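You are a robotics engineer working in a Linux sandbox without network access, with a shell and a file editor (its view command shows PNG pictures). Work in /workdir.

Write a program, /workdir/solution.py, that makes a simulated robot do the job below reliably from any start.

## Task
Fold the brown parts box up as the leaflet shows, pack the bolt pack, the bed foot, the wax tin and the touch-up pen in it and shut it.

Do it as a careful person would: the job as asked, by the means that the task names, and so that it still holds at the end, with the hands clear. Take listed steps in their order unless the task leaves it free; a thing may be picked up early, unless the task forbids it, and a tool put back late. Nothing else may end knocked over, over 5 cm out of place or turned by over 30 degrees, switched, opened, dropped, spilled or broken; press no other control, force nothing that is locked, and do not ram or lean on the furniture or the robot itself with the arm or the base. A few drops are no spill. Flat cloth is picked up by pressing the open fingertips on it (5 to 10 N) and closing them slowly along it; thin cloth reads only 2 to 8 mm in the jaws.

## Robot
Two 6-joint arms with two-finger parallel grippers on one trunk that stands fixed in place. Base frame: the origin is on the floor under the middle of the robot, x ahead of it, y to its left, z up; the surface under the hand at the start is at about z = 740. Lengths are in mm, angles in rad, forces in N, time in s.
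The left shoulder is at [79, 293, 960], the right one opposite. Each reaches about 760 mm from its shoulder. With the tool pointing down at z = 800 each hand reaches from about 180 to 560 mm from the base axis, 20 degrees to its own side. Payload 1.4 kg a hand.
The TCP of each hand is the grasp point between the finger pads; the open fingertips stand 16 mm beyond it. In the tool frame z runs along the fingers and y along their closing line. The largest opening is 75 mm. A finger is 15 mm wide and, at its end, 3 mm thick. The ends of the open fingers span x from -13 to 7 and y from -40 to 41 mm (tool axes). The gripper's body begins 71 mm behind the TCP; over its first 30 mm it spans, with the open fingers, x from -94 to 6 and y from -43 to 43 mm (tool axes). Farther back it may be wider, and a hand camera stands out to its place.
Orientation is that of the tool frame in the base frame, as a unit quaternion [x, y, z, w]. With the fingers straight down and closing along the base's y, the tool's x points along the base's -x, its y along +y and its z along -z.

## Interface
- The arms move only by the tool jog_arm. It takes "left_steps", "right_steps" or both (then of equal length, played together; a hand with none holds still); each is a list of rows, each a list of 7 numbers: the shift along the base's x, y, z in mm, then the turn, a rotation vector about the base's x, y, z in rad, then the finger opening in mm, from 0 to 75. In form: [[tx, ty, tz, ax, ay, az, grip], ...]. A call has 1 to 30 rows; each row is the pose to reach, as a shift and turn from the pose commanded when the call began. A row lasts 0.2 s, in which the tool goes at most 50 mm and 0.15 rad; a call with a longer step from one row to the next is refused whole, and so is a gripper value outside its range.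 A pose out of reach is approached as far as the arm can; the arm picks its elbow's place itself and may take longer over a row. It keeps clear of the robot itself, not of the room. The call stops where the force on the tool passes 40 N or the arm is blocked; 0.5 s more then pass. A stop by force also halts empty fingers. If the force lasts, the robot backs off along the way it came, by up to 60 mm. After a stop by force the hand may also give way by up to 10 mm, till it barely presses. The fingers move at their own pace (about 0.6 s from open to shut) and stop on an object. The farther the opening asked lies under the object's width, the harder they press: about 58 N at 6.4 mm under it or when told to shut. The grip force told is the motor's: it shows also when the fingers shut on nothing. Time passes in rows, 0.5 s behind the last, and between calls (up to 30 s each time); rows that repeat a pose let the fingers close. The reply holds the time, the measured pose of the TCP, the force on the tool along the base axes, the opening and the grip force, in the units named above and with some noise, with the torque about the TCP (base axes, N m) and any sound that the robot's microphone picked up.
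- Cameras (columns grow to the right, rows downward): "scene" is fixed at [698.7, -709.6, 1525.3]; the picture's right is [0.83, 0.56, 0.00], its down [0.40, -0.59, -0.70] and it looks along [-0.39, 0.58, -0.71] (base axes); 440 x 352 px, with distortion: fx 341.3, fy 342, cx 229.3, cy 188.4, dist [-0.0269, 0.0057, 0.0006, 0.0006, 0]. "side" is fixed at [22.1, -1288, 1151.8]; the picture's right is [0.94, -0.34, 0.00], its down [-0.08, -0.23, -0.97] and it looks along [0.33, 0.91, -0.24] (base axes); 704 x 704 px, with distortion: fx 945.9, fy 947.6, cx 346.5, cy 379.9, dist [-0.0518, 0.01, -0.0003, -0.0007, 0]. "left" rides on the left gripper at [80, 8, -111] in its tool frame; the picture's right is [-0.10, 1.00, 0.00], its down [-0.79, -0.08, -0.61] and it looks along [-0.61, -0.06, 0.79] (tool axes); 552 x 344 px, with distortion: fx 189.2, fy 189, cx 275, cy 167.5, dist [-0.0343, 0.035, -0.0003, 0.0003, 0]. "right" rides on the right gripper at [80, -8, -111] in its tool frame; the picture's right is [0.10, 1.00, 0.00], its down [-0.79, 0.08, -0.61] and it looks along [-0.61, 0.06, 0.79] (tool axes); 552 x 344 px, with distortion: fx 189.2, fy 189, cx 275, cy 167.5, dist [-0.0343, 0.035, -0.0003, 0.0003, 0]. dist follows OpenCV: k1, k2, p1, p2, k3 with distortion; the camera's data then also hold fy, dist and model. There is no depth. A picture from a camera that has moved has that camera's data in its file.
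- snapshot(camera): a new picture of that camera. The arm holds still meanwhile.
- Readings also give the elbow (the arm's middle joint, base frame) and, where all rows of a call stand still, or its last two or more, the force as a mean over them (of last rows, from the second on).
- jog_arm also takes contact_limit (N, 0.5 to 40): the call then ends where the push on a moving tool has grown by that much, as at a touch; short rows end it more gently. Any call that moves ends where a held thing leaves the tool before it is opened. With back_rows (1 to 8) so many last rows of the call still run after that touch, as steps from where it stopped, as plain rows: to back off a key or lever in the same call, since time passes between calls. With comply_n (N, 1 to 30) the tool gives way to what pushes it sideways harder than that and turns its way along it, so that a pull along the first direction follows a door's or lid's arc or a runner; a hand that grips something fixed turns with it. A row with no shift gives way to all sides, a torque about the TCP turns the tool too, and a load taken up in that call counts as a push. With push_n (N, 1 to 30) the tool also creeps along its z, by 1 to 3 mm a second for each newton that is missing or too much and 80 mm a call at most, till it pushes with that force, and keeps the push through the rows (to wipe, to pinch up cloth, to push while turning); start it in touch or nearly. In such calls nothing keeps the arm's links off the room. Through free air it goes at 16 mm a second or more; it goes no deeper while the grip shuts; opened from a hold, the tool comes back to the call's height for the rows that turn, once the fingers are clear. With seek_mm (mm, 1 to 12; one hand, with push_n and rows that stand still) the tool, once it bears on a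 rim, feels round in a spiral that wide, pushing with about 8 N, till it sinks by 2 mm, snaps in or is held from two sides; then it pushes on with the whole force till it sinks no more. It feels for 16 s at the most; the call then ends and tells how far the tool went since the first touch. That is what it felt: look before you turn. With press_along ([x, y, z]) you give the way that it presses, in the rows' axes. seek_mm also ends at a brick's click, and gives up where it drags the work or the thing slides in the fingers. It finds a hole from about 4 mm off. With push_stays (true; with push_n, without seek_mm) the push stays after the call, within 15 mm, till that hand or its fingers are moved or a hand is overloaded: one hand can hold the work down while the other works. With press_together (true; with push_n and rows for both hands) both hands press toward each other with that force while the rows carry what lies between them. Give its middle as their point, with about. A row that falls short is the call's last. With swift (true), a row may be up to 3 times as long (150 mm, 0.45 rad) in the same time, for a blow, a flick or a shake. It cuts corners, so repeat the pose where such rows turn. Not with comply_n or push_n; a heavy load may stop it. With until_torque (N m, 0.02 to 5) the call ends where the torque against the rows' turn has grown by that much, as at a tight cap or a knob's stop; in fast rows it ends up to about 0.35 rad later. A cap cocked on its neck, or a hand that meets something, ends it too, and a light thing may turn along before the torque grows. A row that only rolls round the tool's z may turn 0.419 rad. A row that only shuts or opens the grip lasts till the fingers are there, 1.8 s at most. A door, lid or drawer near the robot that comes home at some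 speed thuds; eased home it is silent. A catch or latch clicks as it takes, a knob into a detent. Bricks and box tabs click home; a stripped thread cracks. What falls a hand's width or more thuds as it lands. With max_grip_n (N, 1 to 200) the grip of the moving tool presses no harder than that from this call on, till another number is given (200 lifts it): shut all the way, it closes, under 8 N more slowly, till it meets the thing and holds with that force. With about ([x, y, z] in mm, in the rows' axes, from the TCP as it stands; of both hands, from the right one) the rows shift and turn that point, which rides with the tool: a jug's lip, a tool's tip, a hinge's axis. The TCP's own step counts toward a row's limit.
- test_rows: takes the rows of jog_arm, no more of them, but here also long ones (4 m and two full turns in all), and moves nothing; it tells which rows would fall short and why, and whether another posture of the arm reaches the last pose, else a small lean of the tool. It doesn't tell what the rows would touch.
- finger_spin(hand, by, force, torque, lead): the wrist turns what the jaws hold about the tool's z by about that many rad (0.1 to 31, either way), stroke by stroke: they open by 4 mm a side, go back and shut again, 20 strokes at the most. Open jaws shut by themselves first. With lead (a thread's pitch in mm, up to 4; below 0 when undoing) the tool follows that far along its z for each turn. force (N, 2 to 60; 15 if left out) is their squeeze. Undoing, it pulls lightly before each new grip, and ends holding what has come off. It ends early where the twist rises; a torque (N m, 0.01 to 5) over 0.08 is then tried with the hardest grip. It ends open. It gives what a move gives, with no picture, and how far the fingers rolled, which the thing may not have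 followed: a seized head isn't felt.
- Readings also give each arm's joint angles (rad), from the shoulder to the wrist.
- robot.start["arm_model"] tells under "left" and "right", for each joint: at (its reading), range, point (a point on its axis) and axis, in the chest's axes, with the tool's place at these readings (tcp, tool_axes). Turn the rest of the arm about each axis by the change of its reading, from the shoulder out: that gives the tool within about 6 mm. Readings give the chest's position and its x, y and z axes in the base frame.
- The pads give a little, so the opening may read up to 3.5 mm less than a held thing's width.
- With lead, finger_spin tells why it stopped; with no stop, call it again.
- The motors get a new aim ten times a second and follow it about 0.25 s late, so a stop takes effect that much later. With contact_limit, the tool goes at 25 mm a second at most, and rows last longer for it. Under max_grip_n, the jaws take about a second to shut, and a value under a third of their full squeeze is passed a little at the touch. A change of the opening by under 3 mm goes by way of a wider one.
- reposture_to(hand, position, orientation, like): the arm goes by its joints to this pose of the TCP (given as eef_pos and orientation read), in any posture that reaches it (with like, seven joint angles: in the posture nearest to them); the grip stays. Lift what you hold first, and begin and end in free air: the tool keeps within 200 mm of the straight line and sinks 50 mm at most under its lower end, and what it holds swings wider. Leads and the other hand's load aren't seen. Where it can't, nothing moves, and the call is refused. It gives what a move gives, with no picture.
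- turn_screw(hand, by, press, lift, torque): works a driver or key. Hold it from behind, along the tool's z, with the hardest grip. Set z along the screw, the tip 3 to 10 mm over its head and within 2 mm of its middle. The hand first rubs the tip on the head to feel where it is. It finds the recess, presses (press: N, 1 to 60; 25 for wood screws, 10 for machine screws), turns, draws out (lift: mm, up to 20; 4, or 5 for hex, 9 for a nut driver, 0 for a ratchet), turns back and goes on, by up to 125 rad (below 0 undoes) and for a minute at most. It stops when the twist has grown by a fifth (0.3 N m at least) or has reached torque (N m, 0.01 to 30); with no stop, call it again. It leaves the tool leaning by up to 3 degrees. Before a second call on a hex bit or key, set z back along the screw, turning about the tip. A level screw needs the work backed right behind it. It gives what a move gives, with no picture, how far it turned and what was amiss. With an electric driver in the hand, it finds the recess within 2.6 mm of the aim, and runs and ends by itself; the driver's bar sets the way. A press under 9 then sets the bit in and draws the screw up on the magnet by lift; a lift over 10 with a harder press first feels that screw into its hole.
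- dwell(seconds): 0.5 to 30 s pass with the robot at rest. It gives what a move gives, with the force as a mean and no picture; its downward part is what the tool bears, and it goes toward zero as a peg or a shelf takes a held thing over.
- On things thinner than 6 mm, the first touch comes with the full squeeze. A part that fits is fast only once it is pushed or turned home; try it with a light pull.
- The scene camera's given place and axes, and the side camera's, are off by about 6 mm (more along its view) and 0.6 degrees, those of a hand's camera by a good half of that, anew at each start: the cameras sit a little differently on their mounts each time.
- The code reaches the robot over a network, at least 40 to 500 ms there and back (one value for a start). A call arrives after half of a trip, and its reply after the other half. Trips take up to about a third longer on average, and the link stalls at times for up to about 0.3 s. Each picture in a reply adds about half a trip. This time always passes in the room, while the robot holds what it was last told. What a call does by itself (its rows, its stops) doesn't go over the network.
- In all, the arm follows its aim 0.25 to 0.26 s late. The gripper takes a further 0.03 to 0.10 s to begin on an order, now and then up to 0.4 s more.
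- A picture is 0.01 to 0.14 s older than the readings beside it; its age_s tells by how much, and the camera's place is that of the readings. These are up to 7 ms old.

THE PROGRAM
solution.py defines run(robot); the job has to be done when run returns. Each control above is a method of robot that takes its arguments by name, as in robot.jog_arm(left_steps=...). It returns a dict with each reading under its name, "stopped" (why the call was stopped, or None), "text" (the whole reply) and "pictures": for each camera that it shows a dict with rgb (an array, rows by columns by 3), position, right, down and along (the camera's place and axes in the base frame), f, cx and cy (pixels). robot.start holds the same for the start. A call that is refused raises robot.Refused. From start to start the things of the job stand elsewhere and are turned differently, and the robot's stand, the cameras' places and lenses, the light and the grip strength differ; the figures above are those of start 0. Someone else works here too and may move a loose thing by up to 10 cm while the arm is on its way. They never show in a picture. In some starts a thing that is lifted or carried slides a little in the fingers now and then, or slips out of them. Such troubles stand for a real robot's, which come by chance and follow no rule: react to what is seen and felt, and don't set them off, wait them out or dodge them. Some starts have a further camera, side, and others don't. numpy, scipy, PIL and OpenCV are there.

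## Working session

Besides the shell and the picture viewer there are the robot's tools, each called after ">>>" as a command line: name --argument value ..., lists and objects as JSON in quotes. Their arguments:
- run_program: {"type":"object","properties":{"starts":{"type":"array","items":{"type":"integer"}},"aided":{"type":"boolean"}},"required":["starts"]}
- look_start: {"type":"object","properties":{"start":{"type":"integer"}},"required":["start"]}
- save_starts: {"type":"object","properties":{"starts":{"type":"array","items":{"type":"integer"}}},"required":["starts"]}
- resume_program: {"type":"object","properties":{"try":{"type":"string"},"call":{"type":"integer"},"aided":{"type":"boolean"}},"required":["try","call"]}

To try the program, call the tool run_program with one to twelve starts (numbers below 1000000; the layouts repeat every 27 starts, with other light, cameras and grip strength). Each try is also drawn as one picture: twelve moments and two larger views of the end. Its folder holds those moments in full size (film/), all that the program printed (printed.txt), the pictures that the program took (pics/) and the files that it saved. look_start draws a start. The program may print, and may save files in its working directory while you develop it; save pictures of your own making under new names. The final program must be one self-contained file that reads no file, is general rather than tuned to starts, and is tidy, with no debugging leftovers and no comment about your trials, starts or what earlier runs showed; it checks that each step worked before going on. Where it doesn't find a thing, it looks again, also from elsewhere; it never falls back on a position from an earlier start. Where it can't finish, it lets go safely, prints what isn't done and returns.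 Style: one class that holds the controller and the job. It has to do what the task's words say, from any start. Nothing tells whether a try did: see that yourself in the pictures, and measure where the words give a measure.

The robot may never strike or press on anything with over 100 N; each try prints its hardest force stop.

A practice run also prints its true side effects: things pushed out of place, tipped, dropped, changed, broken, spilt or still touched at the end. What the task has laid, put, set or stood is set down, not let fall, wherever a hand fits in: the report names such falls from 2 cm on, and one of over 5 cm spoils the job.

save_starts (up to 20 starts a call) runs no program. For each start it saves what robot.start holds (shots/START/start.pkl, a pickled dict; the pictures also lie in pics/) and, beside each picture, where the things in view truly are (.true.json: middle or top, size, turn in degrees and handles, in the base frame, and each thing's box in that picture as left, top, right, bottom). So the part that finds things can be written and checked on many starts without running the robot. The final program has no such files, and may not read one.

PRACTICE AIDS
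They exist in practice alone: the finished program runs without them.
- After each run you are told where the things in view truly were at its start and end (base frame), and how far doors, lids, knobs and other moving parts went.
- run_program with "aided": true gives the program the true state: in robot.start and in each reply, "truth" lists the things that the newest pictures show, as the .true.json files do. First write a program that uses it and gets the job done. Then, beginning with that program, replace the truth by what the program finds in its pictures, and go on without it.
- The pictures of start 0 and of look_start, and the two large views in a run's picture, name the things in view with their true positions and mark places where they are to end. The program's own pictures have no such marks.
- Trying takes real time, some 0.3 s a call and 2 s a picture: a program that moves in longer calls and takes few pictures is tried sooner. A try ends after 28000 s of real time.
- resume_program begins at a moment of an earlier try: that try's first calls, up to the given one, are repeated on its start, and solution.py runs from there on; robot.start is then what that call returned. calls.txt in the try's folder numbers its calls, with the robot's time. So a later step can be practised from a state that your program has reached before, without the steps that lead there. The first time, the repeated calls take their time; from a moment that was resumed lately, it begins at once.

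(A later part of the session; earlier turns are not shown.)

```bash
cd /workdir && cat src/s1_find.py; sed -n 1,230p src/s2_fold.py
```

```text
    # Finding things

    @property
    def front_hand(self):
        """The hand on the side of the box's front wall."""
        return HANDS[int(np.linalg.det(self.box) > 0)]

    @property
    def lid_hand(self):
        return other_hand(self.front_hand)

    def search_box(self, views, guess, turns):
        """Match the box's outline, turned from a guess by these angles, with what is card-coloured on the table."""
        cell = 5
        grid, scores = table_grid(cell), 0
        for view in views:
            warmth, seen = seen_at(view, view.traits[..., 0] - (view.white[0] - view.white[2]), grid)
            votes, matches = seen * np.where(warmth > 0.28, 1.0, -1.0), []
            for turn in turns:
                shape, maps = np.zeros((165, 165), np.uint8), self.maps(about(guess[:3, 3], Z, turn) @ guess)
                for name, (_, _, _, outline) in PANELS.items():
                    ways = apply(maps[name], np.c_[outline, 0 * outline[:, 0]]) - view.pose[:3, 3]
                    shadow = view.pose[:3, 3] + ways * (TABLE - view.pose[2, 3]) / np.minimum(ways[:, 2:], -20)
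                    corners = (shadow - guess[:3, 3])[:, 1::-1] / cell + 82
                    cv2.fillConvexPoly(shape, (16 * corners).astype(np.int32), 1, shift=4)
                pattern = 2.0 * shape - cv2.dilate(shape, np.ones((11, 11), np.uint8))
                matches.append(cv2.filter2D(votes.astype(np.float32), -1, pattern, borderType=cv2.BORDER_CONSTANT))
            scores = scores + np.array(matches)
        turn, *place = np.unravel_index(scores.argmax(), scores.shape)
        return frame(rot(Z, turns[turn]) @ guess[:3, :3], grid[tuple(place)])

    def gaze(self, h, lean, camera, target, distance=170):
        """A pose to look at a place on the table from; y counts towards the hand's own side."""
        own = (1, 1 if h == "left" else -1, 1)
        return tool(np.multiply([*lean, -1], own), np.multiply([*camera, 0], own),
                    np.multiply([*target, TABLE], own), (-10, 0, distance))

    def rest(self, h, clear_of=(), only_if_needed=False, via=None):
        """Take a hand to a place from which it overlooks the box, clear of some poses of the other hand."""
        o, maps = other_hand(h), self.box is not None and self.maps()
        other = np.vstack([self.arm[o].balls(T, 75) for T in (self.at(o), *clear_of)])
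        if only_if_needed and self.room(h, self.at(h), self.opening(h), maps, other + (0, 0, 0, 22)) > 0:
            return
        places = [self.gaze(h, *place) for place in (
            ((0.15, -0.5), (-1, 1), (400, 130), 250), ((0.15, -0.5), (-1, 0), (400, 130), 250),
            ((0.1, -0.4), (-1, 0.3), (340, 200), 250), ((0.3, -0.3), (-1, 0), (340, 230), 290),
            ((0.1, -0.4), (-1, 0), (340, 260), 230), ((0.2, -0.1), (-1, 0), (290, 300), 270),
            ((0.1, -0.1), (-1, -0.3), (250, 350), 200), ((0.6, -0.2), (-1, 0), (430, 250), 380))]
        rooms = [min(self.room(h, T, 75, maps, other), 25) for T in places]
        for index in np.argsort(np.negative(rooms), kind="stable")[:3]:
            for opening in (75, self.grip[h]):
                with suppress(Cramped):
                    self.travel(h, places[index], opening, via)
                    return opening == 75 or self.fingers(h, 75)
        if gap(self.arm[h].balls(self.at(h), self.opening(h)), other) < 35:
            raise Cramped(f"the {h} hand found no place to wait")

    def rest_both(self):
        for h in sorted(HANDS, key=lambda h: abs(self.at(h)[1, 3])):
            with suppress(Failed):
                self.rest(h)

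    def survey(self):
        """Find everything, and learn from pictures of the blank how far the arms and cameras are off."""
        views = self.look(*self.fixed, *HANDS)
        self.find_bounds(views)
        self.rest_both()
        for h in HANDS:
            for pose in (((0, -0.8), (0, 1), (380, -20)), ((0.6, -0.6), (0.5, 1), (500, 20)),
                         ((0.1, -0.1), (-1, 0.3), (370, 110)), ((0.7, -0.2), (-1, -0.6), (460, 90))):
                with suppress(Cramped):
                    self.travel(h, self.gaze(h, *pose))
                views += self.look(h)
            self.rest(h)
        views += self.look(*self.fixed, *HANDS)
        self.find_bounds(views)
        box = self.search_box(views, frame(p=TABLE * Z), range(0, 360, 4))
        self.box = box if box[0, 0] > 0 else box * (-1, 1, 1, 1)
        self.fit(views, learn=True)
        self.find_bounds(views)
        self.leaflet = find_leaflet(views)
        for name in SHAPES:
            T, _ = best_sighting(views, name)
            if T is not None:
                self.items[name] = T

    def find_bounds(self, views):
        for camera in {view.camera for view in views}:
            self.white[camera] = table_colour([view for view in views if view.camera == camera])
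        for view in views:
            view.white = self.white[view.camera]
        self.edge, self.wall = table_bounds(views)

    def agreement(self, views, **angles):
        """How many more of the box's edge points are found than missed, if its creases stand at these angles."""
        maps, total = self.maps(**angles), 0
        for view in views:
            index, flat, _, _, weight = card_edges(view, view.pose, maps, np.full(len(RIM), 4))
            rays = placed(maps, RIM_PANEL[index], flat) - view.pose[:3, 3]
            apart = np.linalg.norm(np.cross(rays[:, None], unit(rays)), axis=2)
            total += np.sum(weight / np.maximum(1 - apart / 9, 0).sum(1))  # points in line with the eye count as one
        return total

    def looseness(self, names=()):
        """How far each crease that can still move may be off; the named ones have just been worked on."""
        loose = {name: 1 if name in LINKED["back"] else 4 for name, angle in self.angles.items() if abs(angle) > 3}
        loose.update(dict.fromkeys(names, 12))
        return {name: spread for name, spread in loose.items() if not (self.locked and name in TRAY)}

    def update(self, views, names=(), lift=0):
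        """Fit the box to pictures, trying all angles for the named creases. Gives the share of its edges found."""
        before = self.box, self.angles
        share, changed = self.fit(views, lift=lift, **self.looseness(names)), False
        for name in names:
            shapes = [{name: angle} for angle in range(-16, 121, 8)]
            if name == "front" and self.angles["top"] > 20:
                shapes += CURLS
            if name == "back":
                shapes += [{"back": back, "lid": lid} for back, lid in product(range(34, 91, 10), range(6, 90, 10))]
            shape = max(shapes, key=lambda shape: self.agreement(views, **shape))
            if self.agreement(views, **shape) > self.agreement(views) + 6:
                self.angles.update(shape)
                changed = True
        if changed:
            share = self.fit(views, lift=lift, **self.looseness(names))
        if share < 0.6 or min(self.angles.values()) < -35:
            self.box, self.angles = before
            return min(share, 0.5)
        return share

    def glance(self, *names, lift=0):
        return self.update(self.look(*self.fixed, *HANDS), names, lift)

    def observe(self, *names):
        """Look at the box afresh; the named creases may have moved by much. If it is not there, search for it."""
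        box, angles = self.box, self.angles
        if self.glance(*names) < 0.7:
            self.let_go()
            self.rest_both()
            views, found = self.look(*self.fixed, *HANDS), []
            leaning = [dict(angles, back=back, lid=lid) for back, lid in ((35, 15), (35, 45), (60, 50))]
            for shape in [angles, self.seen] + leaning * ("lid" in names):
                self.angles = dict(shape)
                for guess in (box, self.search_box(views, box, range(-60, 61, 4))):
                    with self.supposing(guess):
                        found.append((self.update(views, names), self.box, self.angles))
            _, self.box, self.angles = max(found, key=lambda state: state[0])
        self.seen = dict(self.angles)

    def confirm(self, h):
        """Just before a hand touches the box, see that it is still there, and trim the hand's aim by what is seen."""
        views, box, ahead = self.look(h), self.box, (0, 0, 60)
        with self.supposing(box):
            share = self.fit(views, 5, 1, 2, **self.looseness())
            miss = apply(box @ inv(self.box) @ views[0].pose @ inv(self.mount[h]), ahead) - apply(self.at(h), ahead)
        self.pr('con',h[0],f'{share:.2f}',fmt(miss))
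        if share > 0.6 and np.linalg.norm(miss) < 14:
            self.trim[h] = self.trim.get(h, 0) + np.r_[miss, 0, 0, 0]
        elif self.glance() < 0.6 or np.linalg.norm(twist_to(self.at(h), self.box @ inv(box) @ self.at(h))) > 6:
            raise Failed("the box is no longer where it was")

    def near_box(self, T):
        return (abs(apply(inv(self.box), T[:3, 3])[:2]) < (90, 95)).all()

    def sight(self, name, views):
        """Note where an item is, if these pictures show it. Gives how well it was seen."""
        T, weight = best_sighting(views, name, TABLE, self.items.get(name))
        if T is not None and self.near_box(T):
            T, weight = best_sighting(views, name, TABLE + 3, T)
        if T is not None:
            self.items[name] = T
        return weight

    def find_item(self, name):
        """Look for an item, first from where the hands are and then all over the table."""
        if self.sight(name, self.look(*self.fixed, *HANDS)):
            return
        left_first = name in self.items and self.items[name][1, 3] > 0
        for h in HANDS[::1 if left_first else -1]:
            for place in (((0.1, 0), (-0.3, -1), (400, 300), 190), ((0.8, 0), (0, -1), (620, 280), 220),
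                          ((0.5, -0.4), (0, 1), (520, 60), 240), ((0, -0.2), (-1, 0), (330, 60), 240)):
                try:
                    self.approach(h, self.gaze(h, *place), 75)
                except Failed:
                    continue
                if self.sight(name, self.look(h, *self.fixed)):
                    return
            self.rest(h)
        self.items.pop(name, None)
        raise Failed(f"the {name} is nowhere to be seen")

    def approach(self, h, goal, opening, then=()):
        """Take a hand to a pose, once the other hand is out of the way of that and of the poses that follow."""
        self.rest(other_hand(h), [goal, *then], only_if_needed=True)
        try:
            self.travel(h, goal, opening)
        except Cramped:
            self.rest(h)
            self.fingers(h, opening)
            self.travel(h, goal, opening)

    # Folding a panel with one hand

    def astride(self, name, style, roll, out=0, up=0, back=0, box=None):
        """A pose with a finger to either side of a panel's crease, rolled about the crease.

        The style holds the hand, the side of its camera, its lean along the crease and its place along it.
        The fingertips stand out and up from the crease in the rolled axes, and back from it on the parent panel.
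        """
        _, camera, lean, along = style
        parent, point, way, _ = PANELS[name]
        axis = np.cross(way, Z)
        R = rot(axis, roll)
        tips = point + along * axis - back * way + R @ (out * way + (up + 7 * abs(sind(lean))) * Z)
        return self.maps(box)[parent] @ tool(R @ (axis * sind(lean) - Z * cosd(lean)), camera * axis, tips, (-1, 0, 16))

    def loaded(self, h, T, place, force, moment=(0, 0, 0)):
        """What to command for a hand at T to push at a place in the room."""
        return self.arm[h].loaded(T, apply(inv(T), place), force, moment)

    def crease(self, name, along=0):
        """A point of a panel's crease, the axis that folds it and the way in which it lies when flat."""
        parent, point, way, _ = PANELS[name]
        T = self.maps()[parent]
        return apply(T, point + along * np.cross(way, Z)), np.cross(T[:3, :3] @ way, T[:3, 2]), T[:3, :3] @ way

    def margin(self, h, T, opening, maps, force, touched=(), other=None):
        """The least margin of an arm that stands at a pose and pushes with a force, only its fingers near the card."""
        arm = self.arm[h]
        reach = 200 * (arm.solve(T)[1] - 0.07)
        if reach < 0:
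            return reach - 100
        balls, pressed = arm.balls(T, opening), arm.loaded(T, (0, 0, 16), force)
        bulk, aimed = balls[balls[:, 3] > 5], arm.balls(pressed, opening)
        margins = [reach, 200 * (arm.solve(pressed)[1] - 0.06), lowest(bulk) - 5,
                   self.clearance(bulk), stand_gap(aimed) - 4]
        if other is not None:
            margins += [gap(balls, other[0]) - 20, gap(aimed, other[1]) - 30]
        if min(margins) >= 0:
            touched = WALL if "front" in touched else touched
            margins += [panel_gap(bulk, maps[name], name).min() - 7 for name in PANELS if name not in touched]
        return min(margins)

    def workable(self, *stand):
        return self.margin(*stand) >= 0

    def stance(self, h, liked, stands, beside=(), alone=False):
        """The orientation nearest to a liked one in which a hand has room in all the stands that a task needs."""
        o = other_hand(h)
        poses = [[*beside] + [now] * (not alone) for now in (self.at(o), self.aim[o])]
        other = [np.vstack([self.arm[o].balls(T, self.opening(o)) for T in some]) for some in poses if some] or None
        best = (-np.inf, None)
        for turn in TURNS:
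            R, cost, least = rot(X, turn[0]) @ rot(Y, turn[1]) @ liked @ rot(Z, turn[2]), turn[3] / 6, 15
            if least - cost < best[0]:
                break
            for stand in stands(R):
                least = min(least, self.margin(h, *stand, other))
                if least < 0 or least - cost < best[0]:
                    break
            else:
                best = least - cost, R
        if best[1] is None:
            raise Cramped(f"the {h} hand has no room")
        self.pr('stance',h,f'{best[0]:.0f}','z',fmt(best[1][:,2],1),'cam',fmt(best[1][:,0],1))
        return best[1]

    def styles(self, name, hands=HANDS):
        """All ways to stand astride a panel, each with a cost."""
        places = PLACES.get(name, (0, -45, 45))
        liked = places[self.attempt % len(places)]
        return [(abs(style[2]) / 6 + abs(style[3] - liked) / 30, style)
                for style in product(hands, (1, -1), (0, -15, 15, -30, 30, -45, 45), places)]

    def ranked(self, name, fits, high, hands=HANDS):
        """The styles in which a hand can roll about a crease and how far each gets, the best first."""
        options = []
        for cost, style in self.styles(name, hands):
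            rolls = list(takewhile(lambda roll: fits(style, roll), np.linspace(10, high, 13)))
            if rolls:
                options.append((cost - rolls[-1], style, rolls[-1]))
        if not options:
            raise Cramped(f"no hand can reach the {name}")
        return [option[1:] for option in sorted(options)]

    def pry(self, name):
        """Pin the card at an ear's crease with one finger, catch the ear's end with the other and roll it up."""
        width, start, press = WIDTH[name], max(self.angles[name], 0), (15, 18, 13)[self.attempt % 3]
        flat, depth, span = start < 7, width * sind(start), width * cosd(start)
        steps = 3
        back = 3.2 * steps - 3.6
        tilt = -np.degrees(3.2 / (back + span))

        def fits(style, roll):
            T = self.astride(name, style, roll, span / 2, 1.5)
            return (abs(style[2]) < 20 and (roll != 10 or fits(style, tilt))
                    and self.workable(style[0], T, span + 10, self.maps(**{name: start + roll}), -12 * Z, [name])
                    and self.arm[style[0]].solve(withdrawn(T, 70))[1] > 0.06)

        def pose(roll, opening, behind, force=0, twist=0, drag=0.15):
            T = self.astride(name, style, roll, opening / 2, 1.5, behind)
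            return self.loaded(h, T, point - behind * way, -force * (Z + drag * way), twist * axis)
        style, top = self.ranked(name, fits, 42)[0]
        self.pr('pry',name,style,round(tilt),round(top))
        h, (point, axis, way) = style[0], self.crease(name, style[3])
        first = 75 - span - 7
        self.approach(h, withdrawn(pose(tilt, 75, first), 35 + depth), 75, [pose(top, span, 0, press)])
        self.confirm(h)
        self.move({h: withdrawn(pose(tilt, 75, first), 8)}, speed=12)
        self.settle(h, withdrawn(pose(tilt, 75, first), 8), 1)
        self.move({h: [shifted(pose(tilt, 75, first), -2 * Z), pose(tilt, 75, first, press, -20 * press, 0)]}, speed=8)
        self.move({h: pose(tilt, span + back, back, press, -15 * press)}, {h: span + back - 2}, hold=1)
        rolls = np.r_[tilt + 3, tilt + 6, np.linspace(tilt + 10, top, 7)]
        behind = back - 3.2 * np.minimum(np.arange(len(rolls)) // 2 + 1, steps)
        self.move({h: [pose(roll, span + b, b, press * (1 - roll / 130), EAR * min((roll - tilt) / 15, 1), 0.15 - roll / 200)
                       for roll, b in zip(rolls, behind)]}, {h: span + behind - 2}, speed=45, spin=0.145)
        self.dbg('rolled',h)
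        self.wait(4)
        self.move({h: pose(top - 10, span + 14, 0, 4)}, {h: 75}, hold=1)
        self.move({h: [pose(15, 75, 2), withdrawn(pose(15, 75, 2), 65)]})
        self.angles[name] = max(start, SET * (start + top - (20 if flat else 11)))

    def around(self, name, style, roll, shut=0):
        """The pose and opening of fingers that have shut by some share on a panel, the outer one clear of the table."""
        width, skew = WIDTH[name], roll + 90 - self.angles[name]
        aloft = self.crease(name)[0][2] > TABLE + 20
        spare = 21 if aloft else np.interp(skew, (10, 35), (21, 12))
        inner, outer = (1 - shut) * np.array([min(20 * sind(skew), width * sind(skew)) - spare,
                                              max(width * sind(skew), 0) + spare])
        up = max(width * cosd((1 - shut) * skew) - 26, 8 if aloft else (2 - outer * sind(roll)) / cosd(roll))
        return self.astride(name, style, roll, (inner + outer) / 2, up), min(outer - inner, 75)

    def can_pinch(self, name, style, roll):
        T, opening = self.around(name, style, roll)
        return all(self.workable(style[0], withdrawn(T, by), opening, self.maps(), -Z, [name]) for by in (0, 55))

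    def pinch(self, name, style, roll):
        """Pinch a panel that stands up a little, which turns it into line with the fingers."""
        h = style[0]
        T, opening = self.around(name, style, roll)
        self.travel(h, withdrawn(T, 55), opening)
        self.confirm(h)
        self.enter(h, T, 36)
        self.settle(h, T)
        poses, openings = zip(*(self.around(name, style, roll, shut) for shut in np.linspace(0, 1, 7)[1:]))
        self.move({h: poses}, {h: openings}, hold=2)
        self.dbg('pinched',h)
        if not 1 < self.opening(h) < 24:
            raise Failed(f"the fingers missed the {name}")
        self.angles[name] = roll + 90

    def held(self, name, style, roll, box=None):
        """The pose of a hand that pinches a panel."""
        return self.astride(name, style, roll, 0, WIDTH[name] - 26, box=box)

    def can_hold(self, name, style, roll, box=None, press=1, back=0):
        T, maps = self.held(name, style, roll, box), self.maps(box, **{name: roll + 90})
        return all(self.workable(style[0], withdrawn(T, by), 3, maps, -press * Z, [name]) for by in {0, back})

    def tipped(self, name, tilt):
        """The box's pose when it is tipped so that a panel rises while the opposite edge stays on the table."""
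        axis = self.crease("side+" if name == "inner" else name)[1]
        rim = placed(self.maps(), RIM_PANEL, RIM)
        pivot = rim[np.argmin(rim @ rot(axis, tilt)[2])]
        if pivot[0] < self.edge and axis[1] < -0.7:
            pivot, axis = np.array([self.edge, 0, TABLE]), -Y
        return about(pivot, axis, tilt) @ self.box

    def plan_hand_over(self, name, handle, options):
        """How one hand can tip the box by a handle so that the other can pinch a flat panel in one of some styles."""
        holds = {}

        def holders(tilt):
            if tilt not in holds:
                rolls = (-30, -20, -10) if "ear" in handle else (self.angles[handle] - 90,)
                holds[tilt] = [(cost - roll / 10, style, roll) for (cost, style), roll in product(self.styles(handle), rolls)
                               if all(self.can_hold(handle, style, roll, self.tipped(name, t), back=45) for t in (tilt, 0))
                               and self.can_pinch(handle, style, roll) and abs(style[2]) < (20 if "ear" in handle else 50)]
            return holds[tilt]
        for (style, high), (tilt, roll) in product(options, TILTS):
            aloft, h = self.tipped(name, tilt), style[0]
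            with self.supposing(aloft):
                if self.crease(name)[0][2] < TABLE + 38 or not self.can_pinch(name, style, roll):
                    continue
                T, opening = self.around(name, style, roll)
            landing = [(self.tipped(name, tilt * (1 - s)), roll + s * (LANDING.get(name, 10) - roll)) for s in (0, 0.5, 1)]
            if not all(self.can_hold(name, style, roll, box) for box, roll in landing):
                continue
            taker = np.vstack([self.arm[h].balls(withdrawn(T, by), opening) for by in (0, 55)])
            fitting = [(cost - min(room, 70) / 3, hold, lean) for cost, hold, lean in holders(tilt) if hold[0] != h
                       and (room := gap(taker, self.arm[hold[0]].balls(self.held(handle, hold, lean, aloft), 30))) > 38]
            if fitting:
                return style, roll, high, tilt, *min(fitting)[1:]
        raise Cramped(f"the hands have no room to pass the {name}")

    def hand_over(self, name, options):
        """Tip the box up with one hand, pinch a flat panel in the air with the other and lay the box down again."""
        handle = HANDLES.get(name, "front")
        style, roll, high, tilt, hold, lean = self.plan_hand_over(name, handle, options)
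        self.pr('bend',name,style,roll,round(high),'tilt',tilt,hold,round(lean))
        h, o, before, landed = style[0], hold[0], self.angles[handle], LANDING.get(name, 10)
        boxes = [self.tipped(name, t) for t in np.linspace(0, tilt, 6)]
        path = [self.held(handle, hold, lean, box) for box in boxes]
        with self.supposing(boxes[-1]):
            self.rest(h, path[::5], only_if_needed=True, via=self.maps(boxes[0]))
        self.pinch(handle, hold, lean)
        try:
            self.move({o: path})
            self.box = boxes[-1]
            self.glance(lift=12)
            self.pinch(name, style, roll)
        except Failed:
            self.draw_back(h)
            self.box = boxes[0]
            self.move({o: path[::-1]})
            raise
        self.fingers(o, 40)
        self.move({o: withdrawn(path[-1], 45)})
        self.angles[handle], slip = before, inv(boxes[-1]) @ self.box
        try:
            self.rest(o, [self.at(h), *(self.held(name, style, r, boxes[0]) for r in (landed, high))], only_if_needed=True)
        finally:
            boxes = [box @ blend(level(slip), slip, s) for box, s in zip(boxes, np.linspace(0, 1, 6))]
            self.box, self.angles[name] = boxes[0], landed + 90
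            self.move({h: [self.held(name, style, r, box) for r, box in zip(np.linspace(roll, landed, 6), boxes[::-1])]})
        return style, landed, high

    def bend(self, name, goal=152):
        """Turn a panel far over its crease and hold it there, since it will spring back."""
        options = self.ranked(name, lambda style, roll: self.can_hold(name, style, roll, press=8), goal - 90)
```

```bash
cd /workdir && sed -n '231,$p' src/s2_fold.py
```

```text
        if self.angles[name] < 25:
            style, lo, hi = self.hand_over(name, options)
        else:
            lo = min(self.angles[name] - 55, 0)
            style, hi = next((option for option in options if self.can_pinch(name, option[0], lo)), options[0])
            self.pr('bend',name,style,round(lo),round(hi))
            self.rest(other_hand(style[0]), [self.held(name, style, roll) for roll in (lo, 20, hi)], only_if_needed=True)
            self.pinch(name, style, lo)
        h, (point, axis, _) = style[0], self.crease(name, style[3])
        rolls = np.linspace(lo + 5, hi, 12)
        loads = np.interp(rolls, (36, 48), (1, 2.6 if "side" in name else 1))
        self.move({h: [self.loaded(h, self.held(name, style, roll), point, -3 * load * Z, load * CREASE * axis)
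                       for roll, load in zip(rolls, loads)]})
        self.wait(HOLD)
        self.dbg('held',h)
        self.angles[name] = 0.66 * (hi + 76)
        self.angles.update({ear: -8 for ear in PANELS if PANELS[ear][0] == name})
        path = [self.held(name, style, roll) for roll in np.linspace(hi, max(self.angles[name] - 90, 5), 10)]
        self.move({h: path})
        self.move({h: withdrawn(path[-1], 3)}, {h: 36}, hold=1)
        self.move({h: withdrawn(path[-1], 50)})

    def pin(self, h, spot, lean=(0, -0.5), camera=(-1, 0), press=PRESS, beside=(), make_way=True):
        """Hold the box down with a fingertip."""
        place, maps = apply(self.box, (*spot, 5)), self.maps()
        if make_way:
            self.rest(other_hand(h), [self.fingertip(h, place, lean, camera)], only_if_needed=True)
        R = self.stance(h, self.fingertip(h, place, lean, camera)[:3, :3], lambda R: [
            (tip_at(R, place), 0, maps, -press * Z, ()), (withdrawn(tip_at(R, place), 70), 0, maps, -Z, ())], beside)
        T = tip_at(R, place)
        self.travel(h, withdrawn(T, 70), 0)
        self.confirm(h)
        self.move({h: shifted(T, 7 * Z)})
        self.settle(h, shifted(T, 7 * Z))
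        self.move({h: [self.arm[h].loaded(shifted(T, -3 * Z), (0, 0, 16), -f * Z) for f in np.linspace(0, press - 2, 5)]}, speed=12)

    def unpin(self, h):
        T = self.at(h)
        self.move({h: [T, withdrawn(T, 80)]})

    def touching(self, name, R, spot, panel):
        """The pose, turned as R, in which the fingers touch a panel from outside with their tip over a spot of it."""
        balls = hand_balls(0)
        T = tip_at(R, apply(panel, (*spot, -50)))
        for _ in range(6):
            T = shifted(T, panel[:3, 2] * panel_gap(np.c_[apply(T, balls[:, :3]), balls[:, 3]], panel, name).min())
        return T

    def fingertip(self, h, place, lean=(0.25, -0.3), camera=(-1, 0.6)):
        """A pose with the shut fingers' tip at a place; y counts towards the hand's own side."""
        own = (1, 1 if h == "left" else -1, 1)
        return tool(np.multiply([*lean, -1], own), np.multiply([*camera, 0], own), place)

    def slide(self, goal):
        """Push the box over the table with a fingertip of each hand pressed on it.

        The fingers' friction hardly turns it on the spot: so it goes by a detour, and the finger that has farther
        to go presses harder.
        """
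        turns, spots, creep = {}, {}, twist_to(self.box, goal)
        there, goal = goal, twisted(goal, 0.08 * creep + np.clip(creep, -2.5, 2.5))
        detour = np.clip(4 * abs(creep[5]) - abs(creep[1]) / 2, 0, 25) * goal[:3, 1]
        via = max((shifted(blend(self.box, goal, 0.5), by) for by in (detour, -detour)), key=self.box_clearance)

        def riding(box, h, R, back):
            return box @ inv(via) @ withdrawn(tip_at(R, apply(via, spots[h])), back)

        def tips(box, back=0):
            return {h: riding(box, h, R, back) for h, R in turns.items()}

        def pressed(a, b, share):
            ways = {h: np.linalg.norm(apply(goal, spot) - apply(self.box, spot)) + 1 for h, spot in spots.items()}
            poses = tips(blend(a, b, share))
            for h, spot in spots.items():
                drag, press = apply(b, spot) - apply(a, spot), 3 + 10 * ways[h] / sum(ways.values())
                poses[h] = self.arm[h].loaded(poses[h], (0, 0, 16), press * (0.38 * drag / (np.linalg.norm(drag) + 3) - Z))
            return poses
        for h, y in ((self.front_hand, -40 if self.angles["front"] < 20 else -10), (self.lid_hand, 220)):
            spare = min(apply(box, (0, y, 0))[0] for box in (self.box, goal)) - self.edge
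            spots[h] = (np.clip(25 - spare, 0, 50), y, 4)
            self.rest(other_hand(h), [self.fingertip(h, apply(self.box, spots[h]))], only_if_needed=True)
        for h in spots:
            turns[h] = self.stance(h, self.fingertip(h, Z)[:3, :3], lambda R: (
                (riding(box, h, R, back), 0, self.maps(box), -9 * Z, ())
                for box in (self.box, via, goal) for back in (0, 70)), alone=True)
            self.travel(h, tips(self.box, 70)[h], 0)
            self.confirm(h)
        self.move(tips(self.box, 6))
        self.move(pressed(self.box, self.box, 0), speed=6)
        grips = {h: apply(inv(self.box) @ self.at(h), (0, 0, 16)) for h in spots}
        path = [pressed(*leg, share) for leg in ((self.box, via), (via, goal)) for share in np.linspace(0.2, 1, 5)]
        self.move({h: [poses[h] for poses in path] for h in spots}, speed=15)
        for _ in range(4):
            miss = {h: (apply(goal, grips[h]) - apply(self.at(h), (0, 0, 16))) * (1, 1, 0) for h in spots}
            if max(map(np.linalg.norm, miss.values())) < 4:
                break
            self.move({h: shifted(self.corrected(h, self.aim[h]), miss[h]) for h in spots}, speed=5)
        self.move({h: shifted(self.at(h), 3 * Z) for h in spots})
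        self.box = there
        self.move(tips(goal, 70))

    def turn_ear(self, name, h, goal=138):
        """Pinch an ear from above and turn it in, while the other hand pins the box."""
        side, point, way, _ = PANELS[name]
        up, o, start = PANELS[side][2], other_hand(h), self.angles[name]
        other = [self.arm[o].balls(T, self.opening(o)) for T in (self.at(o), self.aim[o])]

        def maps(angle, first=False):
            return self.maps(**{side: max(self.angles[side], 78) if first else 88, name: angle})

        def fits(grasp, angle, first=False):
            m = maps(angle, first)
            return all(self.workable(h, withdrawn(m[name] @ grasp, by), 30 * first, m, -Z, [name], other)
                       for by in ((0, 40) if first else (0,)))
        options = []
        for camera, lean in product((1, -1), (0, -10, -20, -30, 10)):
            grasp = tool(way * sind(lean) - up * cosd(lean), camera * way, point + 28 * way)
            lo = next((a for a in start + np.arange(0, 26, 5) if fits(grasp, a, True)), None)
            if lo is not None:
                hi = max(takewhile(lambda a: fits(grasp, a), np.linspace(lo, goal, 17)), default=lo)
                options.append((hi - lo / 2 - abs(lean) / 10, camera, lean, lo, hi, grasp))
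        if not options:
            raise Cramped(f"the {h} hand cannot reach the {name}")
        *_, lo, hi, grasp = max(options)
        self.pr('ear',name,max(options)[1:5])
        T = maps(lo, True)[name] @ grasp
        self.travel(h, withdrawn(T, 50), 40 + lo - start)
        self.confirm(h)
        self.enter(h, T, 34)
        self.settle(h, T)
        if self.fingers(h, 0) < 1:
            raise Failed(f"the fingers missed the {name}")
        axis = self.crease(name)[1]
        self.move({h: [self.arm[h].loaded(maps(a)[name] @ grasp, (0, 0, 0), -np.interp(a, (50, 90), (2, 9)) * Z, 100 * axis)
                       for a in np.linspace(lo + 8, hi, 20)]}, spin=0.145)
        self.wait(HOLD)
        self.dbg('turned',h)
        self.move({h: [maps(a)[name] @ grasp for a in np.linspace(hi, SET * hi, 10)]}, spin=0.145)
        self.fingers(h, 24)
        self.move({h: withdrawn(maps(SET * hi)[name] @ grasp, 50)})
        self.angles[name] = SET * hi

    def sharpen(self, name):
        """Press a standing panel nearly flat on its parent with one finger, while the other pins the parent."""
        width, start, goal = WIDTH[name], self.angles[name], 157 + 5 * self.attempt
        back = min(width + 12, 68 - width * cosd(start))
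        reach = min(width - 11, 0.62 * back)
        top = np.degrees(np.arcsin(reach / back))

        def fits(style, roll):
            T = self.astride(name, style, roll, back / 2, 1.5, back)
            return (self.workable(style[0], T, back, self.maps(), -PRESS * Z, [name])
                    and self.arm[style[0]].solve(withdrawn(T, 70))[1] > 0.06)

        def pose(roll, opening, press=0, twist=0, behind=back):
            T = self.astride(name, style, roll, opening / 2, 1.5, behind)
            return self.loaded(h, T, point - behind * way, -press * Z, twist * axis)
        style, hi = self.ranked(name, lambda style, roll: fits(style, roll) and (roll != 10 or fits(style, 0)), top)[0]
        self.pr('sharpen',name,style,0,round(hi))
        h, (point, axis, way) = style[0], self.crease(name, style[3])
        self.approach(h, withdrawn(pose(0, 75), 65), 75, [pose(top, back, PRESS)])
        self.confirm(h)
        self.move({h: withdrawn(pose(0, 75), 8)}, speed=12)
        self.settle(h, withdrawn(pose(0, 75), 8), 1)
        self.move({h: [shifted(pose(0, 75), -2 * Z), pose(0, 75, PRESS)]}, speed=8)
        steps = [(roll, back * cosd(roll) + 2) for roll in (0, 0.6 * top, top)]
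        for angle in np.linspace(90 + top, goal, 5)[1:]:
            x, z = back + reach * cosd(angle), reach * sind(angle)
            steps.append((np.degrees(np.arctan2(z, x)), np.hypot(x, z)))
        for roll, opening in steps:
            self.move({h: pose(roll, opening, PRESS)}, {h: opening})
        self.wait(HOLD)
        self.dbg('sharp',h)
        self.move({h: withdrawn(pose(10, 75, behind=back - 3), 6)}, {h: 75}, speed=12)
        self.move({h: withdrawn(pose(5, 75, behind=back - 3), 65)})
        self.angles[name] = 90

    def front_maps(self, front, curl):
        top = min(0.78 * curl, 100)
        return self.maps(front=front, top=top, inner=curl - top)

    def lift_front(self, h):
        """Lead the front wall up by the inner wall, while the other hand pins the base."""
        style = (h, 1, 0, 0)
        grasp = inv(self.maps(inner=45)["inner"]) @ self.held("inner", style, -45)

        def pose(front, push=0):
            maps = self.maps(front=front, top=0, inner=max(45 - front, 20))
            return self.arm[h].loaded(maps["inner"] @ grasp, (0, 0, 16), push * maps["front"][:3, 2])
        if self.angles["front"] + self.angles["top"] + self.angles["inner"] < 25:
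            self.hand_over("inner", [(style, -45)])
        else:
            self.pinch("inner", style, -45)
        self.pin(other_hand(h), (0, 35), beside=[pose(62, 4)], make_way=False)
        self.move({h: [pose(front, 4) for front in np.linspace(8, 62, 10)]})
        self.dbg('lifted',h)
        self.move({h: [pose(front) for front in np.linspace(55, 30, 5)]})
        self.fingers(h, 30)
        self.move({h: withdrawn(pose(30), 50)})
        self.unpin(other_hand(h))
        self.angles.update(front=28, inner=20)

    def crease_top(self, h):
        """Pinch the inner wall together with the wall's top and bend both over the front wall."""
        axis = self.crease("front")[1]

        def pose(front, top, load=0):
            maps = self.maps(front=front, top=top)
            T = maps["top"] @ tool(Y, -X, (0, -146 - 1.5 * min(self.attempt, 2), 1.5))
            return self.arm[h].loaded(T, (0, 0, 16), -8 * load * Z, load * CREASE * axis)
        front = self.angles["front"]
        top = max(self.angles["top"] + self.angles["inner"], 45 - front)
        self.approach(h, withdrawn(pose(front, top), 75), 30, [pose(22, 112, 1)])
        self.confirm(h)
        self.enter(h, pose(front, top), 62)
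        self.settle(h, pose(front, top))
        self.fingers(h, 0)
        self.dbg('deep',h)
        self.move({h: [pose(22, angle, min((angle - top) / 20, 1)) for angle in np.linspace(top + 10, 112, 12)]})
        self.dbg('curled',h)
        self.move({h: [pose(front, angle) for angle in np.linspace(100, 62, 6)]})
        self.fingers(h, 36)
        self.move({h: withdrawn(pose(front, 62), 75)})
        self.angles["top"] = 42

    def roll_over(self, h):
        """Roll the inner wall over the front ears with one finger and squeeze it home against the other."""
        rest = self.angles["top"] + self.angles["inner"]

        def raising(front, opening=75):
            wall = self.maps(front=front)["front"]
            R = self.box[:3, :3] @ rot(X, 60)
            outer = apply(wall, (0, -137, 0))
            T = tool(-R[:, 2], -R[:, 0], outer + opening / 2 * R[:, 1])
            push = 5 * np.clip((front - self.angles["front"]) / 35, 0, 1)
            return T, self.loaded(h, T, outer, push * (wall[:3, 2] + 0.2 * wall[:3, 1])), opening

        def rolling(front, curl):
            maps, (foot, axis, way) = self.front_maps(front, curl), self.crease("front")
            inner, outer = apply(maps["inner"], (0, -189, 0)), apply(maps["front"], (0, -137, 0))
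            across = unit(inner - outer) if inner[2] > outer[2] else -way
            opening = (inner - outer) @ across
            T = tool(np.cross(axis, across), -self.box[:3, 0], inner - opening / 2 * across)
            roll = 8.5 * np.clip((curl - rest) / 55, 0, 1) * maps["inner"][:3, 2]
            back = (0.65 * CREASE - np.cross(inner - foot, roll) @ axis) / 46 * maps["front"][:3, 2]
            ears = -2 * np.clip((front + curl - 150) / 30, 0, 1) * Z
            return T, self.loaded(h, T, foot, roll + back + ears, 0.65 * CREASE * axis), opening
        self.pin(other_hand(h), (0, 35), press=20, beside=[rolling(88, 180)[1]])
        foot, axis, way = self.crease("front")
        T, _, opening = raising(self.angles["front"] - 12)
        self.travel(h, withdrawn(T, 70), opening)
        self.confirm(h)
        self.move({h: [T] + [raising(front)[1] for front in np.linspace(self.angles["front"], 55, 5)]}, speed=10)
        trim, sink = 0, 0
        for T, aim, opening in [raising(70), raising(78), raising(78, 54)] + [rolling(*step) for step in (
                (77, 72), (77, 84), (78, 96), (80, 108), (82, 120), (84, 135), (86, 150), (88, 165), (88, 180))]:
            for _ in range(3):
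                grip = opening if abs(opening - self.grip[h]) > 3 else self.grip[h]
                self.move({h: shifted(aim, trim * way - sink * Z)}, {h: grip}, speed=10)
                miss = apply(T, (0, 0, 16)) - apply(self.at(h), (0, 0, 16))
                trim, more = np.clip(trim + miss @ way, -25, 25), np.clip(sink - miss[2], 0, 12) - sink
                sink += more
                if max(abs(miss @ way), more) < 2:
                    break
            self.dbg(f'ro want {fmt(apply(inv(self.box)@T,(0,0,16))[1:])} {opening:.0f} trim {trim:.0f},{sink:.0f}',h)
            if miss[2] < -22:
                raise Failed("the inner wall did not go down")
        # Fingers that slip down the walls in a light grip draw the inner wall's tabs into their slots.
        self.move({h: self.loaded(h, shifted(T, 6 * Z), foot, 0 * Z, CREASE * axis)}, {h: 15}, speed=5)
        self.dbg('rock up',h)
        self.fingers(h, 0)
        for squeeze in takewhile(lambda _: self.clicks < 2, (26, 18, 12, 8)):
            self.move({h: self.loaded(h, shifted(T, -3 * Z), foot, -17 * Z, CREASE * axis)}, speed=4, hold=3, squeeze=squeeze)
            self.dbg(f'rock {squeeze}',h)
        self.move({h: self.at(h)})
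        self.fingers(h, 35)
        self.move({h: withdrawn(T, 80)})
        self.unpin(other_hand(h))
        self.angles.update(TRAY)
```

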